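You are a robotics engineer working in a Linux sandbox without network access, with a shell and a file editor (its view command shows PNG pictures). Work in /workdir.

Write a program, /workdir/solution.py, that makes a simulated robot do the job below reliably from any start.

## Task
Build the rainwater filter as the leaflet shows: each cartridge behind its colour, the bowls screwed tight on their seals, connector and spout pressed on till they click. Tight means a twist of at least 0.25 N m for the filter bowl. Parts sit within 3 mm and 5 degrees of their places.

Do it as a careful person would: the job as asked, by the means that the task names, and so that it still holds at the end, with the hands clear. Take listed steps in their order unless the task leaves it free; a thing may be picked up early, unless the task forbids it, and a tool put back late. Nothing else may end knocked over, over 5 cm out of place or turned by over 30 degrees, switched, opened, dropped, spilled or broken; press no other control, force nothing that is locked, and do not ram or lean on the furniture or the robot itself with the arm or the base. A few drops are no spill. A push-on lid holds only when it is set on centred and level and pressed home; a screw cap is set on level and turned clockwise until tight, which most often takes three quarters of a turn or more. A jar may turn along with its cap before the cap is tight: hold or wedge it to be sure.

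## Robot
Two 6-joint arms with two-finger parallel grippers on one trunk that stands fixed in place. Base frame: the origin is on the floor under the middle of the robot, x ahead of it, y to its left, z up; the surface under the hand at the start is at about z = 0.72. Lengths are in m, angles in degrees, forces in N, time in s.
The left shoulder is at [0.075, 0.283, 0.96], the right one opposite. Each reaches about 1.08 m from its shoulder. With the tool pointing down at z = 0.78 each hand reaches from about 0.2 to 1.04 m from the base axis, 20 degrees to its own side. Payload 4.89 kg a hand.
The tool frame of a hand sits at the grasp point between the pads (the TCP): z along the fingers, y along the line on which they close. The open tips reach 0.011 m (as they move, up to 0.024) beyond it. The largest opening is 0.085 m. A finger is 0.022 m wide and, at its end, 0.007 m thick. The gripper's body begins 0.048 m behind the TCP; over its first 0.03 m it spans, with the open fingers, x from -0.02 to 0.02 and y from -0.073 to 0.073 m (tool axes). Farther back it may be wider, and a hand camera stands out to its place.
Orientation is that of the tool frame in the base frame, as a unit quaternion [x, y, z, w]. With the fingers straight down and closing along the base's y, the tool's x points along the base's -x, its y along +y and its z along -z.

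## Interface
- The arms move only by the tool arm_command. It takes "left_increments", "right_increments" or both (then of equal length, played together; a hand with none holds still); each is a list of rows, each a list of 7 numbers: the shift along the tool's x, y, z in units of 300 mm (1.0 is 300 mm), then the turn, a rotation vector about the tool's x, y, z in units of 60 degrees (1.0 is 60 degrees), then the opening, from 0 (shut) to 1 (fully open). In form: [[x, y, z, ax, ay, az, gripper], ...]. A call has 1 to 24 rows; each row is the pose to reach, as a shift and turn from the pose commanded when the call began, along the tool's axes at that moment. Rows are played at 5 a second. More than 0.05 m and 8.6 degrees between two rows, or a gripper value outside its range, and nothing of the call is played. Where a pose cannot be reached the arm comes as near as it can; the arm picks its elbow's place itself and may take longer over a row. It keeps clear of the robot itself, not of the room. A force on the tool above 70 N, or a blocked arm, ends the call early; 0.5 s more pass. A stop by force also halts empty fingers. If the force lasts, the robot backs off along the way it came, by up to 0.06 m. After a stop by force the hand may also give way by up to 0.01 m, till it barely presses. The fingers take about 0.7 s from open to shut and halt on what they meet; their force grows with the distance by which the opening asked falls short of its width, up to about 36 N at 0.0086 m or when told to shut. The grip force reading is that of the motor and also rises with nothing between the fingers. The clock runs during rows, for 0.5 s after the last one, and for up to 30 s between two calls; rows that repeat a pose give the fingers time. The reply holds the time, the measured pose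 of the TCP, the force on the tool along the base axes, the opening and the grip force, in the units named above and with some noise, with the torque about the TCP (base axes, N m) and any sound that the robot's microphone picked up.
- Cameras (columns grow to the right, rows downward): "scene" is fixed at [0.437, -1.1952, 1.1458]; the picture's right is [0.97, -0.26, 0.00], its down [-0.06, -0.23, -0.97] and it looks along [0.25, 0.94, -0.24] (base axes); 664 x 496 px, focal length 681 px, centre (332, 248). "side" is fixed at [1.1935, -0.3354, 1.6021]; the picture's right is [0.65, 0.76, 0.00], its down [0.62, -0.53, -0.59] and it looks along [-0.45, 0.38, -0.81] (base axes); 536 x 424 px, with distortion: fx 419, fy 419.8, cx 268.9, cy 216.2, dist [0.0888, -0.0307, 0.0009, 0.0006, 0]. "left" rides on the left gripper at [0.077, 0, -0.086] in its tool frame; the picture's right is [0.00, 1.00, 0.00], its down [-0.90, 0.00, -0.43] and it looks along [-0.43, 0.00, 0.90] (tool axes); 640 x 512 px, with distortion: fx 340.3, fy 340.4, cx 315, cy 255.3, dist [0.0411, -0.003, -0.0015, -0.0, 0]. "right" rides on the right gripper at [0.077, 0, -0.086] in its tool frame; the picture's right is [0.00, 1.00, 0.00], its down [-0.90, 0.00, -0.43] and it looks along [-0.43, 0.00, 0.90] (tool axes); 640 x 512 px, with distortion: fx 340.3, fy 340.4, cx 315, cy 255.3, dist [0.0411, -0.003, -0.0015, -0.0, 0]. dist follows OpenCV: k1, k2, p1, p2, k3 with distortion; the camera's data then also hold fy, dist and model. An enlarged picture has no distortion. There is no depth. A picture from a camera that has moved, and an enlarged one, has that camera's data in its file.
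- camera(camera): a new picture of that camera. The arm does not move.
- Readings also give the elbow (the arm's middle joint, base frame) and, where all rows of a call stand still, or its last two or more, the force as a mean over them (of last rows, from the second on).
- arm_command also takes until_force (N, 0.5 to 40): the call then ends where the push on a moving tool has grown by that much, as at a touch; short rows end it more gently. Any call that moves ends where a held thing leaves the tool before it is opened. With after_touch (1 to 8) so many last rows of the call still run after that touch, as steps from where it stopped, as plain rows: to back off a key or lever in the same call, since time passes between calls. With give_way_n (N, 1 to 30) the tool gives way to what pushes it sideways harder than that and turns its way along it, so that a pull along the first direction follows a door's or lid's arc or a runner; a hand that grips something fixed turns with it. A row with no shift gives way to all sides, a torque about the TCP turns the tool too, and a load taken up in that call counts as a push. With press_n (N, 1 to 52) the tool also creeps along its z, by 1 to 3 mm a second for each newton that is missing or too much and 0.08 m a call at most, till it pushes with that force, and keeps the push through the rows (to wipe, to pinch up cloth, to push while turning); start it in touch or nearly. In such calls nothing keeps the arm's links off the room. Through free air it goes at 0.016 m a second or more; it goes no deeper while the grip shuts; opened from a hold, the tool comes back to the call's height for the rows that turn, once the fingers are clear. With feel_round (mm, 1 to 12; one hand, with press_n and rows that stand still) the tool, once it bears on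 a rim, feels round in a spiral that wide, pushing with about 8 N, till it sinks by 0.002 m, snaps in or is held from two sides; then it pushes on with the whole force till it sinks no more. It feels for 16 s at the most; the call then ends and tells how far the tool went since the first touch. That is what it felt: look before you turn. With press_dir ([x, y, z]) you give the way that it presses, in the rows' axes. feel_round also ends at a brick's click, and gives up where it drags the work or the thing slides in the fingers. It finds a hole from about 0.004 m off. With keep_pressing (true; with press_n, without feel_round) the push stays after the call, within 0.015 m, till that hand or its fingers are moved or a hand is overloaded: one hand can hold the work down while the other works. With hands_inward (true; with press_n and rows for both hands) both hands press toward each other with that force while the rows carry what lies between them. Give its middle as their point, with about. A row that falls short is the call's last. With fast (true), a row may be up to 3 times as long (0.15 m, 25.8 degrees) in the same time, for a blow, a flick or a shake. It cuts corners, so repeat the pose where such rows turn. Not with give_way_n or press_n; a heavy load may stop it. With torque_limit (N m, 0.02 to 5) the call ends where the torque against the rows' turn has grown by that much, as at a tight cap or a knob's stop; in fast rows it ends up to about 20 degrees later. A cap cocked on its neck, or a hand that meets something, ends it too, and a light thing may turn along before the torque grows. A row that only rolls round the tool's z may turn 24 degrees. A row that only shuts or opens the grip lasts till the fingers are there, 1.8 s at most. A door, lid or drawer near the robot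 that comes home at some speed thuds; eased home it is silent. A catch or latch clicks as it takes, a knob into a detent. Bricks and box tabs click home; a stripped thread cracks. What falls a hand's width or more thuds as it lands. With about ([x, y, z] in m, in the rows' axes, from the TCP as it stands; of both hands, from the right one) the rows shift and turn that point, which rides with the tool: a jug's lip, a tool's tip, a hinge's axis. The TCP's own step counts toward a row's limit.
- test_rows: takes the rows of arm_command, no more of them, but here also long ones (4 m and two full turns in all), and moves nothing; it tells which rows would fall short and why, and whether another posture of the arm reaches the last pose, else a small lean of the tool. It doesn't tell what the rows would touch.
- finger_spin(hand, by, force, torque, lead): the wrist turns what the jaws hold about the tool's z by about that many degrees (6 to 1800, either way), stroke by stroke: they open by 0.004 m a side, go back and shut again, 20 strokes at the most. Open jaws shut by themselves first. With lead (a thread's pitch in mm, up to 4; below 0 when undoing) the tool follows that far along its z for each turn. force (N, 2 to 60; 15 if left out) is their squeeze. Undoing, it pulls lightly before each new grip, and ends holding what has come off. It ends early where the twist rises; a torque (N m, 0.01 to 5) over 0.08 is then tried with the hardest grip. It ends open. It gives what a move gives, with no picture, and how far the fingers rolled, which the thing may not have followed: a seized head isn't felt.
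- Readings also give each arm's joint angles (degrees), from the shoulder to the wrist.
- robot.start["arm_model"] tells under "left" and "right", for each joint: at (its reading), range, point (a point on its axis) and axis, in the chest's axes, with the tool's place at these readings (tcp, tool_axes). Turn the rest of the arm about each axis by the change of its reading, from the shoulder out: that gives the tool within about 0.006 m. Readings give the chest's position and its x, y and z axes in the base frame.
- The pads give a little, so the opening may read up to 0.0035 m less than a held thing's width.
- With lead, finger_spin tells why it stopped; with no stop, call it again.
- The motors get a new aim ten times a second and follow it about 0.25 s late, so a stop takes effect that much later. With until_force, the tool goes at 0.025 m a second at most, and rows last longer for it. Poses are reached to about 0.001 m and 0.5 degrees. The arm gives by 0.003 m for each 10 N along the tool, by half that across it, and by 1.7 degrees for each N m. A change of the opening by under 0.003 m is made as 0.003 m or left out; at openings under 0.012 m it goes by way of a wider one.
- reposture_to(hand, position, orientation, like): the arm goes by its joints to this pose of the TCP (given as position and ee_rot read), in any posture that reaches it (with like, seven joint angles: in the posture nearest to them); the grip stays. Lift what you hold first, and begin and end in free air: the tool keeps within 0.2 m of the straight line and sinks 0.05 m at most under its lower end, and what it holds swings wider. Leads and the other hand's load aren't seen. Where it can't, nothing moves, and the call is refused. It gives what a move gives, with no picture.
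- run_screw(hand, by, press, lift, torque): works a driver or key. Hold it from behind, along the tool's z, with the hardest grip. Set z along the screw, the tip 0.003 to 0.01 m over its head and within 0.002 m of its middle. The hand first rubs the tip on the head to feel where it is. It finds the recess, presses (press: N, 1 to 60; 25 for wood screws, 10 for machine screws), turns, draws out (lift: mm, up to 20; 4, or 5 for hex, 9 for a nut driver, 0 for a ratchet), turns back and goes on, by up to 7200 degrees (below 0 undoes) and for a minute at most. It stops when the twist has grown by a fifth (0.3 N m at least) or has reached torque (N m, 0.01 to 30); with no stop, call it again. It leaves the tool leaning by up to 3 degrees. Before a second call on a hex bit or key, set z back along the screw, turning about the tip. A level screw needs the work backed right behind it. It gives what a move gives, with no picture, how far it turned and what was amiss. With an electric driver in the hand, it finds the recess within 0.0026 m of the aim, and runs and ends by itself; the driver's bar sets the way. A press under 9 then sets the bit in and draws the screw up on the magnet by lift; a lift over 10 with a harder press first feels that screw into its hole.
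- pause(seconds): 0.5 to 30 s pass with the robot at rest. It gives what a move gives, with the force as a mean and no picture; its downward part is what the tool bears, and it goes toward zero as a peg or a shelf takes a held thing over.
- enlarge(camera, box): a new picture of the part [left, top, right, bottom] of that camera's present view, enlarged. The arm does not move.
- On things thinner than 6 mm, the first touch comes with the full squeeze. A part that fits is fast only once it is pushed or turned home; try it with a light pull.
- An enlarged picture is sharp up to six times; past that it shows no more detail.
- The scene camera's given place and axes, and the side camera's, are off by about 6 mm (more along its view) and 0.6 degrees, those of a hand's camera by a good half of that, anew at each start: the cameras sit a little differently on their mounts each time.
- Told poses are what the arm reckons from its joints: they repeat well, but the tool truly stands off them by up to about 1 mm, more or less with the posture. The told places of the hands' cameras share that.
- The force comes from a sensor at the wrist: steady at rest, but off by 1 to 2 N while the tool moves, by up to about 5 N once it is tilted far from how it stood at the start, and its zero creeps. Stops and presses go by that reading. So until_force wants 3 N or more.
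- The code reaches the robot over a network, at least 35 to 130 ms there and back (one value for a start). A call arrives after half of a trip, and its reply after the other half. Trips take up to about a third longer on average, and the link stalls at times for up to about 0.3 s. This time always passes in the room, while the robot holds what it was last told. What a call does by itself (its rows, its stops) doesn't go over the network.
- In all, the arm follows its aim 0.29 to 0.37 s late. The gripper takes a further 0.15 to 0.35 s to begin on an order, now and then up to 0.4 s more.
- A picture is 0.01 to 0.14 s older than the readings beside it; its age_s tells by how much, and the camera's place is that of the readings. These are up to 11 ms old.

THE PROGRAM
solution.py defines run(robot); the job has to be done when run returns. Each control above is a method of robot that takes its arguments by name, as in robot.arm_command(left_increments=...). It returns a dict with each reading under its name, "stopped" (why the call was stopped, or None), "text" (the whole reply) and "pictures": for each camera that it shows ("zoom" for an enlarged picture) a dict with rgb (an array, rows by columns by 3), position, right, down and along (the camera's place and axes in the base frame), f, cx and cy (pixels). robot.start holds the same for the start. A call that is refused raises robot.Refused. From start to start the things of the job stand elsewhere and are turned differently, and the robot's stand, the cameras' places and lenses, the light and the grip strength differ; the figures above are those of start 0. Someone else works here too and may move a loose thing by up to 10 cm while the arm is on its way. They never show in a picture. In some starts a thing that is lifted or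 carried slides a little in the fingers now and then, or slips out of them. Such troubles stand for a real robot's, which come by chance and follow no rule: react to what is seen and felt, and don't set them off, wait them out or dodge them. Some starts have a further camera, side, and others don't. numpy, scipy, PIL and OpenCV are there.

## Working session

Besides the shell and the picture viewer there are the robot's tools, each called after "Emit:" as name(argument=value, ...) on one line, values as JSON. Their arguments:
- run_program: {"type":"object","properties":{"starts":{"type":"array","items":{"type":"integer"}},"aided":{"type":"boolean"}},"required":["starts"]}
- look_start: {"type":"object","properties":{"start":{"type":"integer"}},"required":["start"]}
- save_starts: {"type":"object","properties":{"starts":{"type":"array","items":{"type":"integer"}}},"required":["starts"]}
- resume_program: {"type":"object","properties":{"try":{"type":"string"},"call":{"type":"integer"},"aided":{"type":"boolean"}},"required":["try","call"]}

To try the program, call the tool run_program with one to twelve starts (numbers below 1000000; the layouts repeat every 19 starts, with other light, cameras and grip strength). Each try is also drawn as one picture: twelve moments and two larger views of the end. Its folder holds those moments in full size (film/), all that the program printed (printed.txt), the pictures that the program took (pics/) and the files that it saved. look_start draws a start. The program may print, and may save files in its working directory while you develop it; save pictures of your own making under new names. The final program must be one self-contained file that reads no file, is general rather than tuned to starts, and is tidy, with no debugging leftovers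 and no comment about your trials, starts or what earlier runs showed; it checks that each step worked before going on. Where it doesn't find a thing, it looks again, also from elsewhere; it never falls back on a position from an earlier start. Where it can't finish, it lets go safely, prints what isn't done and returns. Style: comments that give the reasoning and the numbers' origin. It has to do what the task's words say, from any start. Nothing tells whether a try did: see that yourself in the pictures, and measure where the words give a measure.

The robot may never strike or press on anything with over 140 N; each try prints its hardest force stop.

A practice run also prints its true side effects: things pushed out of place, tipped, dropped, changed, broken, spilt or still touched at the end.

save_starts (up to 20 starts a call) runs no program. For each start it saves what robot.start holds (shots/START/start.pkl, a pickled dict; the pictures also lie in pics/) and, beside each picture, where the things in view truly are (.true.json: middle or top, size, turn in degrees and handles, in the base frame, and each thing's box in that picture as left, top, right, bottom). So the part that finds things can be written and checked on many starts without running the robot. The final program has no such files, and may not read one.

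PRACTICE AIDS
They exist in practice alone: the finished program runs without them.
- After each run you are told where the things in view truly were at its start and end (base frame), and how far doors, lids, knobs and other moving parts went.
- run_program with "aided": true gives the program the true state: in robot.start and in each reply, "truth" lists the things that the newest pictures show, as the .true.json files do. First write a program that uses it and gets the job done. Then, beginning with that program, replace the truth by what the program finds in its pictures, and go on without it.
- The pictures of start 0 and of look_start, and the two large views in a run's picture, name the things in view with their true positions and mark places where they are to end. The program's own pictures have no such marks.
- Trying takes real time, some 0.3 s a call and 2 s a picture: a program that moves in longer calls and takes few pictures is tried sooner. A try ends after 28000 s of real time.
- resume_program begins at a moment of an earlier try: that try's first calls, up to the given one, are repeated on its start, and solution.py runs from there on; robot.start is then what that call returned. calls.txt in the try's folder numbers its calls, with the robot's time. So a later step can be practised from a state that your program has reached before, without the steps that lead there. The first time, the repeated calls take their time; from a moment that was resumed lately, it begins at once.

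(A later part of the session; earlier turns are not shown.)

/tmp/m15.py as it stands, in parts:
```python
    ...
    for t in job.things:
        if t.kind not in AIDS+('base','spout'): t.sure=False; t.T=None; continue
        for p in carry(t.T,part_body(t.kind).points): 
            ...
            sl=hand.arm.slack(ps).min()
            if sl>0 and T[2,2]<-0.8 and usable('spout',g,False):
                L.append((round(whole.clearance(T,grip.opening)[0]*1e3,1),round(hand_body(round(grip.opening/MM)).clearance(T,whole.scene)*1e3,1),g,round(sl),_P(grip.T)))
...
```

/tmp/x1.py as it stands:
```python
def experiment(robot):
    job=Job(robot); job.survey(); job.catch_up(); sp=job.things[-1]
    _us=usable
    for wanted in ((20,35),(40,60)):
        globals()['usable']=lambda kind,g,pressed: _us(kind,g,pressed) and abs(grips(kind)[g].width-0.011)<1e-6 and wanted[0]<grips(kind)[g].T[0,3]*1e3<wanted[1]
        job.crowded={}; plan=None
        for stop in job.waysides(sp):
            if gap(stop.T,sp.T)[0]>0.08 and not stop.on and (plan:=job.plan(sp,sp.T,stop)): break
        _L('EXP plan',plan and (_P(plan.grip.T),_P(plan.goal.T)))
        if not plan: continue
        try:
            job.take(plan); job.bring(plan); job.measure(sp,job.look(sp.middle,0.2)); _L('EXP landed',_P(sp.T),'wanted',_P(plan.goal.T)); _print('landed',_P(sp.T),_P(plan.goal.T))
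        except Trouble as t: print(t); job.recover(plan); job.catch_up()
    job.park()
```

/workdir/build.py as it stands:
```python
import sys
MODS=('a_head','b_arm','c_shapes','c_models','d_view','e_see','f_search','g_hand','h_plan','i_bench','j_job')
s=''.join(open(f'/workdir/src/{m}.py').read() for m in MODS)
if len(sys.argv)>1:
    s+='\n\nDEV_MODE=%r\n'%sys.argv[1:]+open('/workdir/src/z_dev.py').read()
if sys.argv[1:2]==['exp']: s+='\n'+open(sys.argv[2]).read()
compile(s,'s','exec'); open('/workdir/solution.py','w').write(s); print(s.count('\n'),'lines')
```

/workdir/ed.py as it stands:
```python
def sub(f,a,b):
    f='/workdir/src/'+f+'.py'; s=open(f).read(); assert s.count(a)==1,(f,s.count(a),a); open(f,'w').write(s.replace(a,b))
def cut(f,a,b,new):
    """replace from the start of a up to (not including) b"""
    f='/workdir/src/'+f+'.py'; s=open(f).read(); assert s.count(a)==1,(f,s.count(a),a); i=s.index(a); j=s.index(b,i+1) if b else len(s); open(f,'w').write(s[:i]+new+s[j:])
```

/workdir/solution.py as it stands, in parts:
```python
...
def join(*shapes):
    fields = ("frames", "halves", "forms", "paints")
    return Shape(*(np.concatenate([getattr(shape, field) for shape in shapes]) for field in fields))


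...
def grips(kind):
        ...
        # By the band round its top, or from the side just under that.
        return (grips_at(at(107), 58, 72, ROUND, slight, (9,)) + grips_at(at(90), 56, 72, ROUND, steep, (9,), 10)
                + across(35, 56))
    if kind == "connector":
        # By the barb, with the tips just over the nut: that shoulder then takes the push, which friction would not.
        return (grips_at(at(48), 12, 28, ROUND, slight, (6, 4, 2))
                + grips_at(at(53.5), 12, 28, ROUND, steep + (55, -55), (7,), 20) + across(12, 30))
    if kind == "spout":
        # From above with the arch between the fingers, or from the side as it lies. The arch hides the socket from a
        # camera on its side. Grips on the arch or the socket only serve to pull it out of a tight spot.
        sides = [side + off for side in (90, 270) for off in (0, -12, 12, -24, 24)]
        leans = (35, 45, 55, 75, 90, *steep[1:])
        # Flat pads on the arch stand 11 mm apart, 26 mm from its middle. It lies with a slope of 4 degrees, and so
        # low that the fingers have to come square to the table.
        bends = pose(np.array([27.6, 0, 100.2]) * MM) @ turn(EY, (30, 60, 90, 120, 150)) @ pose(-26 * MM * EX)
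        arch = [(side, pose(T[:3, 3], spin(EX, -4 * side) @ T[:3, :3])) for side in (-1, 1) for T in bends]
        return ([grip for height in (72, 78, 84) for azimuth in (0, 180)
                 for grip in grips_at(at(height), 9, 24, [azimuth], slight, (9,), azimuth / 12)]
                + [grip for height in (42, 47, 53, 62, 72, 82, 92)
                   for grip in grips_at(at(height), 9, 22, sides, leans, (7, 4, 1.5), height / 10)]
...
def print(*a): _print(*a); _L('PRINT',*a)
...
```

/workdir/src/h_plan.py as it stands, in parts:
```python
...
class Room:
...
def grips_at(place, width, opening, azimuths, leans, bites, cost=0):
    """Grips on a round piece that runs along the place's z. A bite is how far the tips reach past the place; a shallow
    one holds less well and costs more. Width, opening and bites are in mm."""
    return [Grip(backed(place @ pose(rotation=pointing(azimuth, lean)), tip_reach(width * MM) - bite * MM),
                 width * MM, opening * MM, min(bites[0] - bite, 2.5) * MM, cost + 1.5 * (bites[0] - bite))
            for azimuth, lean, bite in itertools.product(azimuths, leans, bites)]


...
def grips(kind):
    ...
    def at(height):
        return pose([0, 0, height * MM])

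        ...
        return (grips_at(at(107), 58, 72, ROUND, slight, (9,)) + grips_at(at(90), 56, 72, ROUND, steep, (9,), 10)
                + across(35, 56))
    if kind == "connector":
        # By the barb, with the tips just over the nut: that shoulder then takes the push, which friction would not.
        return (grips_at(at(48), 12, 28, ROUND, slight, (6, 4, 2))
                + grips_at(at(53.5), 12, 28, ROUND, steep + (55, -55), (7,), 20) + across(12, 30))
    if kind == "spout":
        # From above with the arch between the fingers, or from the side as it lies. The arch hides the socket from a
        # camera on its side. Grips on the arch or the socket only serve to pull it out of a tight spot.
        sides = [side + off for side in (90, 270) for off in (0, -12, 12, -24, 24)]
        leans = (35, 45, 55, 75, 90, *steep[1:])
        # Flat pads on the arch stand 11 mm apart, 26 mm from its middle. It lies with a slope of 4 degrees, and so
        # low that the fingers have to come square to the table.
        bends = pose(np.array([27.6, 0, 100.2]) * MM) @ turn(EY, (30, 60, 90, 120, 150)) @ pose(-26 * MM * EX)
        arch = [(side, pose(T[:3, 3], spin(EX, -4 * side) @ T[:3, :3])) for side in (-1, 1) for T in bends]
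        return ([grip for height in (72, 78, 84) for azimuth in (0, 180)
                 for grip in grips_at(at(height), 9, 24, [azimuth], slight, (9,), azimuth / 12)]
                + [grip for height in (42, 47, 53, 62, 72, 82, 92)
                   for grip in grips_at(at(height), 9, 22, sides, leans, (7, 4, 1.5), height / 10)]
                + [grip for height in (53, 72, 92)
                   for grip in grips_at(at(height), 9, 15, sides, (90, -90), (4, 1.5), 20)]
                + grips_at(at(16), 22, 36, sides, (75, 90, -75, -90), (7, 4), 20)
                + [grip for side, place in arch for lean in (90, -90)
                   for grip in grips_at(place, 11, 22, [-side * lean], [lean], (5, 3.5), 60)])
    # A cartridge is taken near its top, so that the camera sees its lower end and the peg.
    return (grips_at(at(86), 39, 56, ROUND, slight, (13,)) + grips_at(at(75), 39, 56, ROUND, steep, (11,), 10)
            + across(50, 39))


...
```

View /workdir/v/a.png

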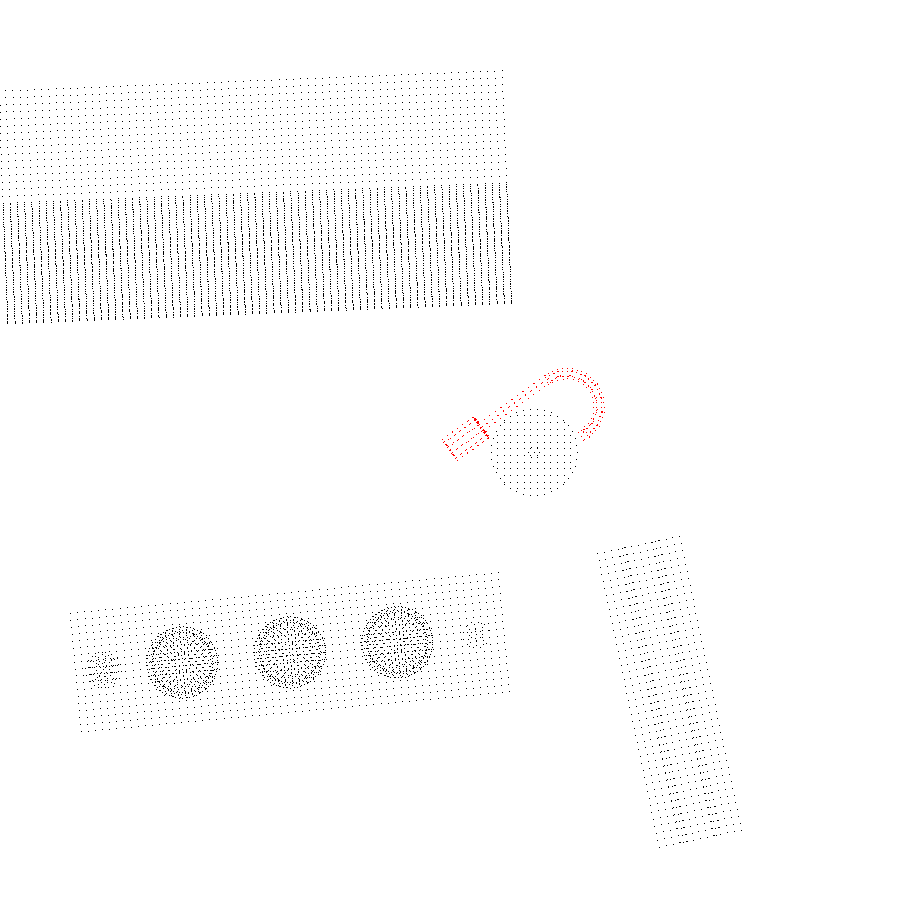

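```bash
cd /workdir; sed -i "s/if t.kind not in AIDS+('base','spout'): t.sure/if t.T is None or t.kind not in AIDS+('base','spout'): t.sure/; s/T\[2,2\]<-0.8/T[2,2]<-0.5/" /tmp/m15.py; python3 /tmp/m15.py 241 427 447 469 517
```

```text
241 {'base': 248, 'leaflet': 35, 'rest': 170, 'stand': 15}
   left []
   right []
427 {'base': 31, 'leaflet': 2, 'stand': 25}
   left []
   right []
447 {'base': 142, 'leaflet': 37, 'rest': 191, 'stand': 31}
   left []
   right []
469 {'base': 147, 'leaflet': 14, 'rest': 60, 'stand': 1}
   left []
   right [(np.float64(-3.6), np.float64(-3.6), 2107, 9, '(0.0 20.8 16.0|h90.0 t90.0)'), (np.float64(-3.6), np.float64(-3.6), 2071, 9, '(0.0 20.8 16.0|h-90.0 t90.0)'), (np.float64(-5.2), np.float64(-5.2), 2115, 26, '(4.3 20.4 16.0|h78.0 t90.0)')]
517 {'base': 73, 'leaflet': 28, 'rest': 45, 'stand': 3}
   left []
   right [(np.float64(0.0), np.float64(0.0), 2123, 25, '(-4.3 20.4 16.0|h102.0 t90.0)'), (np.float64(0.0), np.float64(0.0), 2087, 12, '(-4.3 20.4 16.0|h-78.0 t90.0)'), (np.float64(-0.9), np.float64(-0.9), 527, 8, '(-4.9 23.1 47.0|h102.0 t90.0)')]
```

View /workdir/v/a.png

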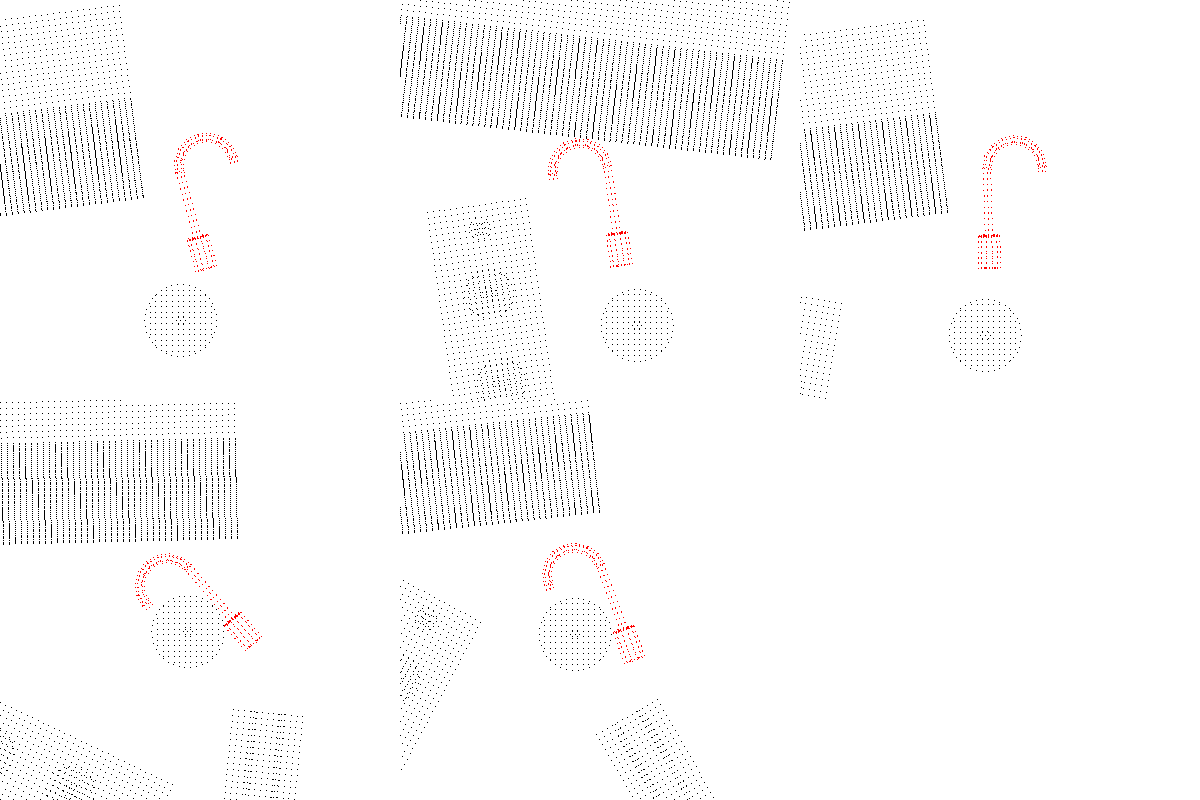

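```bash
cd /workdir; cat > /tmp/e.py <<'E'
from ed import *
sub('h_plan','''                + grips_at(at(16), 22, 36, sides, (75, 90, -75, -90), (7, 4), 20)
''','''                + grips_at(at(16), 22, 36, sides, (75, 90, -75, -90), (7, 4), 20)
                + [grip for height, width in ((16, 22), (53, 9), (72, 9), (88, 9))
                   for grip in grips_at(at(height), width, width + 13, (90, 270), beyond, (4, 1.5), 60)]
''')
sub('h_plan','''        leans = (35, 45, 55, 75, 90, *steep[1:])
''','''        leans, beyond = (35, 45, 55, 75, 90, *steep[1:]), (105, -105, 120, -120)
''')
sub('h_plan','''Grips on the arch or the socket only serve to pull it out of a tight spot.''','''Grips on the arch, or from beyond the socket, only serve to pull it out of a tight or far spot.''')
E
PYTHONPATH=. python3 /tmp/e.py; python3 /tmp/m15.py 241 427 447 469 517 | cut -c1-250
```

```text
241 {'base': 248, 'leaflet': 35, 'rest': 170, 'stand': 15}
   left []
   right [(np.float64(6.0), np.float64(6.0), 2171, 2, '(-0.0 -22.8 46.9|h-90.0 t75.0)'), (np.float64(6.0), np.float64(6.0), 2161, 11, '(-0.0 -22.8 46.9|h90.0 t75.0)'), (np.float64(5.6), np.float64(5.6), 2155, 3, '(-0.0 -22.5 10.0|h-90.0 t75.0)')]
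427 {'base': 31, 'leaflet': 2, 'stand': 25}
   left []
   right [(np.float64(6.0), np.float64(6.0), 2169, 10, '(0.0 22.8 46.9|h-90.0 t75.0)'), (np.float64(5.6), np.float64(5.6), 2153, 28, '(0.0 22.5 10.0|h-90.0 t75.0)'), (np.float64(5.5), np.float64(5.5), 2152, 28, '(0.0 20.1 10.6|h-90.0 t75.0)')]
447 {'base': 142, 'leaflet': 37, 'rest': 191, 'stand': 31}
   left []
   right [(np.float64(5.6), np.float64(5.6), 2145, 20, '(-0.0 -22.5 10.0|h90.0 t75.0)'), (np.float64(5.5), np.float64(5.5), 2144, 20, '(-0.0 -20.1 10.6|h90.0 t75.0)'), (np.float64(5.4), np.float64(5.4), 2149, 39, '(-0.0 -20.2 4.3|h90.0 t60.0)')]
469 {'base': 147, 'leaflet': 14, 'rest': 60, 'stand': 1}
   left []
   right [(np.float64(1.1), np.float64(1.1), 2157, 46, '(0.0 20.2 4.3|h-90.0 t60.0)'), (np.float64(1.1), np.float64(1.1), 2151, 29, '(0.0 20.2 4.3|h90.0 t60.0)'), (np.float64(0.2), np.float64(0.2), 2153, 41, '(0.0 22.5 10.0|h-90.0 t75.0)')]
517 {'base': 73, 'leaflet': 28, 'rest': 45, 'stand': 3}
   left []
   right [(np.float64(3.5), np.float64(3.5), 2201, 35, '(0.0 22.8 81.9|h-90.0 t75.0)'), (np.float64(3.5), np.float64(3.5), 2195, 8, '(0.0 22.8 81.9|h90.0 t75.0)'), (np.float64(1.1), np.float64(1.1), 2200, 35, '(0.0 20.4 82.5|h-90.0 t75.0)')]
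```

```bash
cd /workdir; awk 'length>120{print FILENAME":"NR":"length": "$0}' src/[a-j]_*.py; (for s in 241 427 447 469 517; do python3 /tmp/m10.py $s 1; done > o1.txt 2>&1 & python3 mock.py 190 191 192 193 194 195 196 197 198 199 201 202 203 204 205 206 207 208 > o2.txt 2>&1; wait); cut -c1-260 o1.txt; grep -o "^[0-9]* [0-9]* \|con:.*" o2.txt | paste - -
```

```text
src/h_plan.py:1124:125:         # camera on its side. Grips on the arch, or from beyond the socket, only serve to pull it out of a tight or far spot.
Still running in the background as job /tmp/bash_jobs.1000/5d71a0deca68 (pid 10360).
```

```bash
cd /workdir; cat /tmp/bash_jobs.1000/5d71a0deca68/stdout
```

```text
src/h_plan.py:1124:125:         # camera on its side. Grips on the arch, or from beyond the socket, only serve to pull it out of a tight or far spot.
241 198 base(742.9 30.3 720.0|h57.0 t0.0) spout(941.3 -226.3 733.4|h-74.6 t94.0)  con:r22(0,0) spo:r449(11,11)>set t141 spo:r358(49,45)>stand-60 t125 spo:r210(16,16)>base0 t3 spo:l126(35,35) cpu 276
427 208 base(789.1 14.6 719.5|h8.0 t0.0) spout(906.9 -105.4 733.4|h98.2 t94.0)  con:r21(0,0) spo:r432(11,11)>set t56 spo:l342(39,55)>base0 spo:l155(45,45) cpu 68
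447 198 base(752.2 22.0 720.0|h-9.5 t0.0) spout(956.4 -205.1 733.4|h-88.4 t94.0)  con:r22(0,0) spo:r364(11,11)>set t58 spo:r273(39,55)>base0 t3 spo:r118(35,35) cpu 68
469 190 base(789.6 41.4 719.4|h-115.6 t0.0) spout(898.6 -222.4 733.4|h130.8 t94.0)  con:l190(55,55) spo:r469(11,11)>set t55 spo:r308(49,45)>base-20 spo:r126(45,45) spo:r110(35,35) cpu 65
517 201 base(759.9 26.6 720.7|h-28.2 t0.0) spout(857.1 -255.7 733.4|h110.0 t94.0)  con:r24(0,0) spo:r435(11,11)>set t108 spo:r325(49,45)>stand120 t52 spo:r178(8,8)>base0 spo:r115(35,35) cpu 170
190 0 	con:r72(8,8) spo:r292(47,55)>base-20 spo:r109(35,35) spo:r110(35,35) rows 1269 maxy 0.51 cpu 10
191 1 	con:r22(0,0) spo:r231(16,16)>base0 t4 spo:l134(35,35) rows 1192 maxy 0.49 cpu 10
192 2 	con:l9(0,0) spo:l157(8,8)>base0 spo:l121(45,45) rows 1094 maxy 0.61 cpu 8
193 3 	con:r23(0,0) spo:r385(34,55)>stand90 t42 spo:r229(24,24)>base0 spo:r117(35,35) rows 1292 maxy 0.50 cpu 51
194 4 	con:l10(0,0) spo:l337(5,4)>set t91 spo:l301(49,45)>base0 t4 spo:r121(35,35) rows 1251 maxy 0.63 cpu 100
195 5 	con:r27(0,0) spo:r147(0,0)>base0 t6 spo:r112(35,35) rows 1152 maxy 0.53 cpu 14
196 6 	con:r51(8,8) spo:r350(5,4)>set t76 spo:r285(34,60)>base0 spo:r107(35,35) rows 1263 maxy 0.47 cpu 88
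197 7 	con:r22(0,0) spo:r425(4,4)>set t88 spo:r384(49,45)>stand90 t39 spo:r239(8,8)>base0 spo:r157(45,45) rows 1492 maxy 0.48 cpu 135
198 8 	con:r22(0,0) spo:r326(5,4)>set t69 spo:l299(39,55)>base0 spo:l115(35,35) rows 1319 maxy 0.50 cpu 78
199 9 	con:r22(0,0) spo:r138(0,0)>base0 spo:r110(35,35) rows 1157 maxy 0.48 cpu 8
201 11 	con:r29(0,0)>set t4 con:l23(0,0) spo:r146(0,0)>base0 t3 spo:r116(35,35) rows 1297 maxy 0.49 cpu 14
202 12 	con:l24(0,0) spo:l289(4,4)>set t92 spo:l263(39,55)>base0 spo:l112(35,35) rows 1366 maxy 0.72 cpu 101
203 13 	con:r183(45,45) spo:r350(20,75)>base20 t3 spo:r124(35,35) spo:r113(35,35) rows 1217 maxy 0.51 cpu 10
204 14 	con:r23(0,0) spo:r326(36,60)>base-60 spo:r127(35,35) spo:r107(35,35) rows 1285 maxy 0.52 cpu 9
205 15 	con:r41(8,8) spo:r361(10,4)>set t38 spo:l310(39,55)>base0 t3 spo:l122(35,35) rows 1389 maxy 0.56 cpu 47
206 16 	con:r26(0,0) spo:r325(4,4)>set t134 spo:r292(49,45)>stand150 t108 spo:r139(0,0)>base0 t4 spo:r108(35,35) rows 1381 maxy 0.47 cpu 253
207 17 	con:r190(45,45) spo:r338(4,4)>set t78 spo:r271(39,55)>base0 spo:r114(35,35) rows 1193 maxy 0.46 cpu 86
208 18 	con:r21(0,0) spo:r305(45,45)>base0 t3 spo:r155(45,45) rows 1183 maxy 0.54 cpu 10
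```

```bash
cd /workdir; cat > /tmp/e.py <<'E'
from ed import *
sub('h_plan','''        # From above with the arch between the fingers, or from the side as it lies. The arch hides the socket from a
        # camera on its side. Grips on the arch, or from beyond the socket, only serve to pull it out of a tight or far spot.
''','''        # From above with the arch between the fingers, or from the side as it lies. The arch hides the socket from a
        # camera on its side. Grips on the socket or the arch, or leaning in from beyond the socket, only serve
        # to pull it out of a tight or far spot.
''')
E
PYTHONPATH=. python3 /tmp/e.py; python3 build.py; awk 'length>120' solution.py; rm -rf src_bak4; cp -r src src_bak4
python3 - <<'E'
import ast,re,collections
src=open('/workdir/solution.py').read(); t=ast.parse(src)
names=collections.Counter()
for n in ast.walk(t):
    if isinstance(n,ast.Name) and isinstance(n.ctx,ast.Load): names[n.id]+=1
    if isinstance(n,ast.Attribute) and isinstance(n.ctx,ast.Load): names[n.attr]+=1
for n in ast.walk(t):
    if isinstance(n,(ast.FunctionDef,ast.ClassDef)) and not names[n.name] and not n.name.startswith('__'): print('unused def',n.name)
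    if isinstance(n,ast.Name) and isinstance(n.ctx,ast.Store) and not names[n.id] and n.id!='_': print('unused name',n.id,n.lineno)
    if isinstance(n,ast.Attribute) and isinstance(n.ctx,ast.Store) and not names[n.attr]: print('unused attr',n.attr,n.lineno)
    if isinstance(n,(ast.Import,ast.ImportFrom)):
        for a in n.names:
            if not names[a.asname or a.name]: print('unused import',a.name)
for f in ast.walk(t):
    if isinstance(f,ast.FunctionDef):
        loads={n.id for n in ast.walk(f) if isinstance(n,ast.Name) and isinstance(n.ctx,ast.Load)}
        st={n.id for n in ast.walk(f) if isinstance(n,ast.Name) and isinstance(n.ctx,ast.Store)}|{a.arg for a in f.args.args}
        for x in st-loads-{'_','self'}: print('unused local',f.name,x)
import builtins
defined={n.id for n in ast.walk(t) if isinstance(n,ast.Name) and isinstance(n.ctx,ast.Store)}|{n.name for n in ast.walk(t) if isinstance(n,(ast.FunctionDef,ast.ClassDef,ast.ExceptHandler))}|{n.arg for n in ast.walk(t) if isinstance(n,ast.arg)}|set(dir(builtins))|{a.asname or a.name for n in ast.walk(t) if isinstance(n,(ast.Import,ast.ImportFrom)) for a in n.names}
print({n.id for n in ast.walk(t) if isinstance(n,ast.Name)}-defined)
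print(re.findall(r'(?im)^.*\b(?:trial|tried|try|tries|starts?|runs?)\b.*$',"\n".join(l for l in src.splitlines() if '#' in l or '"""' in l)))
E
(python3 replay.py solution.py runs/028_start213 runs/028_start218 runs/028_start220 & python3 replay.py solution.py runs/028_start227 runs/028_start219 runs/028_start212; wait)
```

```text
2154 lines
unused def run
set()
['    """Closed-form kinematics of one arm, elbow up, with its measures taken from robot.start["arm_model"].', '    """Each piece runs a little past its ends, so that the bends close."""', '    """Rows along a dense path, within the limits of 50 mm and 8.6 degrees a row, with a gentle start and end."""', '    """What one hand has to keep clear of. A railing, 0.3 m higher than the table, runs 0.15 m or more beyond the things', '    """Grips on a round piece that runs along the place\'s z. A bite is how far the tips reach past the place; a shallow', '    """The ways in which a thing can rest, each with the headings to try: first those as it is set out,', '        """A hole finds its peg or stub from 1 mm off. If the part stops on the rim it is lifted and tried nearby,']
the filter is built
runs/028_start227 same through 463 worst 0.0e+00 t 59
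the filter is built
runs/028_start219 same through 417 worst 0.0e+00 t 58
the filter is built
runs/028_start213 same through 437 worst 0.0e+00 t 159
the filter is built
runs/028_start218 same through 423 worst 0.0e+00 t 56
the filter is built
runs/028_start220 same through 442 worst 0.0e+00 t 57
spout: it lies otherwise than was thought
the filter is built
runs/028_start212 same through 466 worst 0.0e+00 t 258
```

```bash
cd /workdir; sed -n '/^# The job/,$p' solution.py | sed -n 1,330p
```

```text
# The job
# ---------------------------------------------------------------------------------------------

# A goal is a pose on a thing or on the table, and the way of getting there. Its two heights are over that pose:
# where the part is let go, and where it comes clear of the neck, peg, cartridge or stub that it goes onto.
Goal = namedtuple("Goal", "T on way release entry")
# The ways are: drop (a seal), set, screw, press (the connector), slide (onto a stub, short of the click) and twist.
# A plan is one move of a part; its spin is the turn about its own axis with which a round part arrives.
Plan = namedtuple("Plan", "cost part origin goal hand grip spin")
HOVER, NEAR, RETREAT = 0.1, 0.045, 0.07  # how far back the hand looks twice before it grips, and goes after it lets go
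PITCH, THREAD = 3 * MM, 1080  # the bowls' thread: 3 mm a turn, and three turns down to the seal
TIGHT = 0.42  # N m: well over the 0.25 that are asked, given a reading that is good to 0.05
PUSHED = ("press", "twist")  # the ways that end with a click
ATTEMPTS = 15  # moves and retries for one part; a spout in a tight spot takes five moves
MISHAPS = (Trouble, ValueError, ArithmeticError)  # the last two where a picture leaves a fit without data


def on_table(T):
    return Goal(T, None, "set", 0, 0.02)


def strain(arm, poses):
    """What poses (..., k) that follow each other cost: a leaning tool, a rolled wrist and joints near their limits."""
    slack = arm.slack(poses).min(-1)
    first = poses[..., 0, :, :]
    cost = 180 - tilt_of(first) + abs(arm.angles(first)[..., 5]) / 15 + 2 * np.maximum(10 - slack, 0)
    return np.where(slack > 0, cost, np.inf)


class Job(Bench):
    """The moves that build the filter."""

    def __init__(self, robot):
        super().__init__(robot)
        self.shunned = []  # tool poses at which something went wrong, so that a new attempt is a different one
        self.crowded = {}  # costs of poses that have been worked out for the move being planned

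    def where(self, goal):
        return goal.on.T @ goal.T if goal.on else goal.T

    def resting(self, goal):
        return shifted(self.where(goal), goal.release * EZ)

    # Planning

    def plan(self, part, start, goal, bound=np.inf):
        """The best hand and grip to bring a part from a pose to a goal, if one costs less than the bound."""
        table, end = grips(part.kind), self.where(goal)
        G = np.array([grip.T for grip in table])
        spins = turn(EZ, [0] if part.kind == "spout" else ROUND)
        picks, low, high = start @ G, goal.release, goal.entry + 0.02
        pressed = goal.way in PUSHED
        deepest = low - 8 * MM * pressed  # the fingers may slide that far under a push
        path = shifted(end, np.c_[[deepest, (low + high) / 2, high]] * EZ)
        if goal.way == "twist":
            path[1:] = start @ turn(EZ, wrap(heading(end[:3, 0]) - heading(start[:3, 0])) * np.array([0.35, 0.7]))
        # The tool's poses for every grip: on the way in and up, and for every spin on the way down and out.
        lifted = shifted(picks, 0.04 * (goal.way != "twist") * EZ)
        picks = np.stack([picks, backed(picks, NEAR / 2), backed(picks, NEAR), backed(picks, HOVER), lifted], -3)
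        away = backed((shifted(end, low * EZ) @ spins)[:, None] @ G, RETREAT)
        places = np.stack([(T @ spins)[:, None] @ G for T in path] + [away], -3)
        best = None
        for hand in self.able():
            whole, room = self.room(hand, part), self.room(hand, part)
            whole.scene = join(room.scene, SHAPES[part.kind].at(start))
            # Putting on needs more care than taking, and a change of hands takes time.
            costs = strain(hand.arm, picks) + 1.5 * strain(hand.arm, places) + [grip.cost for grip in table]
            costs = costs + 15 * (hand is not self.hand)
            for poses in (picks[..., 0, :, :], places[..., 0, :, :]):
                gaps = (gap(T, poses) for T in self.shunned)
                failures = sum((distance < 0.03) & (angle < 25) for distance, angle in gaps)
                costs = costs + np.where(failures < 3, 25 * failures, np.inf)

            def crowding(poses, grip, load, target):
                """The cost of passing close to things, or of not seeing the target."""
                around, opening = (room, grip.width + 2 * MM) if load else (whole, grip.opening)
                clear = around.clearance(poses[0], opening)[0]
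                if clear > 0:
                    clear = min(clear, around.clearance(poses[1:4], opening).min() + MM,
                                room.clearance(poses[0], grip.width)[0],
                                room.clearance(poses[2], grip.width, load if goal.way != "twist" else None)[0] + MM)
                if clear <= 0:
                    return np.inf
                eye = (poses[2] @ hand.mount)[:3, 3]
                hidden = room.scene.cast(eye, unit(target - eye)[None])[0][0] < np.linalg.norm(target - eye) - 0.025
                return 3 * max(0, 6 - clear / MM) + hidden * (60 if load and goal.way in ("slide", "press") else 10)

            for flat in np.argsort(costs, axis=None):
                s, g = divmod(flat, len(table))
                cost, grip = costs[s, g], table[g]
                if cost >= bound:
                    break
                if not usable(part.kind, g, pressed):
                    continue
                # Crowding is slow to work out, and many moves share one end: so it is remembered, and the known end
                # is counted first.
                ends = {}
                for poses, load, target in ((picks[g], None, picks[g, 0, :3, 3]),
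                                            (places[s, g], (part.kind, inverse(grip.T)), end[:3, 3])):
                    key = hand.side, part, grip.opening, bool(load), (poses[:2].round(4) + 0).tobytes()
                    ends[key] = poses, grip, load, target
                for key in sorted(ends, key=lambda key: key not in self.crowded):
                    if cost < bound and key not in self.crowded:
                        self.crowded[key] = crowding(*ends[key])
                    cost += self.crowded.get(key, 0)
                if cost < bound:
                    bound, best = cost, Plan(cost, part, start, goal, hand, grip, spins[s])
        return best

    def clearings(self, part, stance, headings):
        """Free places on the table for a part, 0.1 m apart, those nearest to it first."""
        ground, others = np.r_[self.ground, self.starts], self.scene(part)
        edges = ConvexHull(ground[:, :2]).equations
        spots = grid(*(np.arange(low, high, 0.04) for low, high in zip(ground.min(0)[:2], ground.max(0)[:2])), [0])
        poses = (pose(spots)[:, None] @ turn(EZ, headings) @ stance).reshape(-1, 4, 4)
        points, free = part_body(part.kind).centres, np.zeros((0, 4, 4))
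        for T in sorted(poses, key=lambda T: np.linalg.norm(T[:3, 3] - part.T[:3, 3])):
            placed, (distance, angle) = carry(T, points), gap(T, free)
            new = not ((distance < 0.1) & (angle < 20)).any()
            on_ground = (placed[:, :2] @ edges[:, :2].T + edges[:, 2]).max() < 0
            if new and on_ground and others.distances(placed).min() > 0.025:
                free = np.r_[free, T[None]]
                yield on_table(T)

    def waysides(self, part):
        """Where a part can be put in order to take a better hold of it, or to have it out of the way."""
        flat = lambda side, count: itertools.islice(self.clearings(part, lying(part.kind, side), ROUND[::2]), count)
        fallen = tilt_of(part.T) > 45
        if part.kind != "spout":
            return [*itertools.islice(self.clearings(part, raised_by(0), [0]), 16), *flat(1, 72 * fallen)]
        stand = [Goal(pose(0.012 * EZ) @ turn(EZ, angle), self.stand, "slide", 0, 0.018)
                 for angle in ROUND[::2] if self.stand.sure]
        return [*flat(np.sign(part.T[2, 1]), 160), *stand] if fallen else [*flat(1, 60), *flat(-1, 60), *stand]

    def choose(self, kind, goal):
        """The next move toward a goal: straight there if that can be done, else by way of another place."""
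        parts = [thing for thing in self.things if thing.kind == kind and thing.seat is None]
        if not any(part.sure for part in parts):
            self.seek(parts[0])
        parts = [part for part in parts if part.sure]
        self.crowded, best, bound = {}, None, np.inf
        finals = [(0, goal)]  # where the part may be put, each with the cost of what then remains to do
        if goal.way == "twist":
            # Most grips hide the spout's arch from the camera. So it is first stood on its outlet, facing any way
            # from which it can be twisted into place, and is looked at there.
            if gap(parts[0].T, self.where(goal))[0] < goal.entry - 4 * MM:
                self.read_heading(parts[0], goal)
                if best := self.plan(parts[0], parts[0].T, goal):
                    return best
            stops = {angle: goal._replace(T=goal.T @ turn(EZ, angle), way="slide") for angle in range(-120, 121, 20)}
            plans = {angle: self.plan(parts[0], self.resting(stop), goal) for angle, stop in stops.items()}
            finals = [(plan.cost + 15 * bool(angle) + abs(angle) / 4, stops[angle])
                      for angle, plan in plans.items() if plan]
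            finals.sort(key=lambda final: final[0])

        def cheapest(part, starts, targets, bound):
            """The best move to any of the targets, with the cost of all that follows it."""
            best = None
            for (remaining, target), start in itertools.product(targets, starts):
                if plan := remaining < bound and self.plan(part, start, target, bound - remaining):
                    best = plan._replace(cost=plan.cost + remaining)
                    bound = best.cost
            return best

        for part in parts:
            if not self.lying_on(part):
                best = cheapest(part, part.poses, finals, best.cost if best else np.inf) or best
        if best:
            return best
        for part in parts:
            if best := self.clear_round(part, self.lying_on(part)):
                return best
            stops, targets = self.waysides(part), finals
            for _ in range(3):  # backward from the goal: by way of one stop, then of two, then of three
                onward = []
                for stop in stops:
                    if second := cheapest(part, [self.resting(stop)], targets[:6], bound):
                        onward.append((second.cost, stop))
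                        best = cheapest(part, part.poses, onward[-1:], bound) or best
                        bound = best.cost if best else bound
                if best:
                    return best
                stops = [stop for stop in stops if not any(stop is other for _, other in onward)]
                targets = sorted(onward, key=lambda target: target[0])
        for part in parts:
            if best := self.clear_round(part, self.neighbours(part)):
                return best
            part.lose()  # perhaps it was seen wrongly
        raise Trouble("no hand can bring it there")

    def neighbours(self, part):
        """The loose parts that may be in the way of a hand at this one, the nearest first."""
        points = carry(part.T, part_body(part.kind).centres)
        distances = {thing: thing.shape.distances(points).min() for thing in self.things[1:]
                     if thing.sure and thing.seat is None and thing is not part and thing.kind not in AIDS}
        return sorted((thing for thing in distances if distances[thing] < 0.06), key=distances.get)

    def lying_on(self, part):
        """The loose parts that would be lifted along with this one."""
        points = carry(part.T, part_body(part.kind).points)
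        above = np.concatenate([points + height * EZ for height in (0.006, 0.012, 0.018)])
        return [thing for thing in self.neighbours(part)
                if thing.shape.distances(above).min() < min(-MM, thing.shape.distances(points - 0.006 * EZ).min())]

    def clear_round(self, part, things):
        """A move that takes one of the things well away from a part."""
        for thing in things:
            for stop in self.waysides(thing):
                far = SHAPES[thing.kind].at(self.where(stop)).distances(part.middle[None]).min() > 0.1
                if plan := far and self.plan(thing, thing.T, stop):
                    return plan

    # Taking and bringing

    def take(self, plan):
        """The part is measured twice on the way in, and must still be there before the fingers shut."""
        part, hand, grip = plan.part, plan.hand, plan.grip
        part.T = plan.origin
        self.travel(hand, backed(part.T @ grip.T, HOVER), grip.opening)
        view = hand.snap()
        self.measure(part, view)
        self.review(view, part)
        hand.line(backed(part.T @ grip.T, NEAR))
        self.measure(part, hand.snap())
        distance, angle = gap(plan.origin, part.T)
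        target = part.T @ grip.T
        if distance > 8 * MM or angle > 10 or self.room(hand).clearance(target, grip.opening)[0] < -1.5 * MM:
            raise Trouble("it lies otherwise than was thought")
        hand.line(backed(target, NEAR - 5 * MM))
        if hand.feel(backed(target, -grip.spare)) and (inverse(hand.measured) @ target)[2, 3] > 2.5 * MM:
            part.lose()
            raise Trouble("the fingers touched something on the way in")
        share, points = agreement(part.shape, self.scene(part), [hand.snap()])
        if points > 20 and share < 0.3:
            part.lose()
            raise Trouble(f"the {part.kind} is not between the fingers")
        hand.grip(0)
        if not -4 * MM < hand.width - grip.width < 3 * MM or hand.width < 3 * MM:
            hand.grip(grip.opening)
            part.lose()
            raise Trouble("the fingers did not close on it")
        # The shutting fingers have centred the part between them.
        off = (inverse(hand.measured) @ target)[1, 3]
        hand.load, hand.hold = part, pose([0, -off, 0]) @ inverse(hand.measured) @ part.T
        part.views = []
        if plan.goal.way != "twist":
            hand.line(shifted(hand.aim, 0.04 * EZ), step=0.015)

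    def measure_hold(self, hand, view):
        """A part may have swung between the pads, or slid down along them by their whole length; across them it
        can't move. Its long sides match however far it has slid, so a long slide has to match clearly better."""
        part, across = hand.load, hand.measured[:3, 1]
        pads = backed(hand.measured, -0.015)
        freedom = twists(pads, (2, 0.3, 2), (0.3, 1.5, 0.3))
        if part.kind == "spout":
            freedom = np.r_[freedom, twists(part.T, (0, 0, 0), (0, 0, 3))]
        down = unit(across * across[2] - EZ)
        fits = [fit(SHAPES[part.kind], shifted(part.T, slide * MM * down), freedom, self.scene(part), [view], 5 * MM)
                for slide in (0, 7, 14, 21)]
        T, quality, weight = max(fits, key=lambda result: result[1] + 0.14 * (result is fits[0]))
        if weight > 15 and quality > GONE:
            part.T, hand.hold = T, inverse(hand.measured) @ T

    def bring(self, plan):
        """Just over its goal the part is measured together with the base, so that the camera's errors cancel."""
        part, goal, hand = plan.part, plan.goal, plan.hand
        target = lambda height: shifted(self.where(goal) @ plan.spin @ inverse(hand.hold), height * EZ)
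        for _ in range(2):
            self.travel(hand, target(goal.entry + 0.02))
            view = hand.snap()
            if goal.on:
                self.measure(goal.on, view)
            if part.kind in ("connector", "spout"):  # these are small, and have to meet a stub within 1 mm
                view = hand.snap(part.T[:3, 3] + 0.03 * EZ, 0.05)
            self.measure_hold(hand, view)
            hand.line(target(goal.entry + 0.008))
            if self.lower(hand, goal, target):
                part.T = shifted(self.where(goal) @ plan.spin, goal.release * (goal.way in ("screw", "slide")) * EZ)
                return self.let_go(plan)
            hand.line(target(goal.entry + 0.02), step=0.01)
        self.shunned.append(target(0))
        raise Trouble("it does not go on")

    def read_heading(self, spout, goal):
        """Finds the way that the spout faces on its outlet, from two sides, to about a degree."""
        shape, turns, scores = SHAPES["spout"], turn(EZ, np.arange(-75, 75, 0.5)), 0
        for aside in (-35, 35):
            view = self.look(spout.middle, 0.2, heading(spout.middle) + aside)
            self.measure(self.base, view)
            others, T = self.scene(spout), pose(self.resting(goal)[:3, 3], spin(EZ, heading(spout.T[:3, 0])))
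            T = fit(shape[:STEM], T, twists(T, (1.5, 1.5, 0.7), (0, 0, 0)), others, [view], 3 * MM)[0]
            scores = scores + np.array([outlined(shape[STEM + 1:].at(T @ turned), others, view) for turned in turns])
        spout.T, spout.views = T @ turns[np.argmax(scores)], []

    def twist_home(self, plan):
        """The spout is turned on its stub to face outward. It lags behind the hand as the pads give, and it is stiff
        once it has clicked: so after more than a slight twist it is looked at again before it is pressed on."""
        part, hand, end = plan.part, plan.hand, self.where(plan.goal)
        angle = wrap(heading(end[:3, 0]) - heading(plan.origin[:3, 0]))
        about_stub = pose(part.T[:3, 3]) @ turn(EZ, np.linspace(0, angle, 200)) @ pose(-part.T[:3, 3])
        hand.settle(paced(about_stub @ hand.aim, 0.01, 3))
        ready = abs(angle) < 6  # the lag is then small against the 5 degrees that are allowed
        part.clicked = ready and self.press_home(hand)
        part.T = end if part.clicked else self.resting(plan.goal)
        self.let_go(plan)
        if ready and not part.clicked:
            self.shunned.append(part.T @ plan.grip.T)
            raise Trouble("it does not click")

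    @staticmethod
    def let_go(plan):
        hand = plan.hand
        hand.load = None
        hand.grip(plan.grip.width + 5.2 * MM)  # no wider than needed: inside a seal the finger has the peg at its back
        hand.line(backed(hand.aim, RETREAT), step=0.015)

    def lower(self, hand, goal, target):
        """Tells whether the part went down to where it is let go."""
        left = lambda: hand.measured[2, 3] - target(0)[2, 3]
        hand.sounds = ""
        if not goal.on:
            hand.feel(target(-0.01))
            return True
        if goal.way in ("drop", "screw"):
            # A seal is let go where the inner finger meets the top of the neck, and drops round it.
            hand.feel(target(goal.release - 5 * MM), step=3 * MM)
            return left() < goal.release + 4 * MM
        if not self.slide_on(hand, goal, target, left):
            return False
        if goal.way == "press":
```

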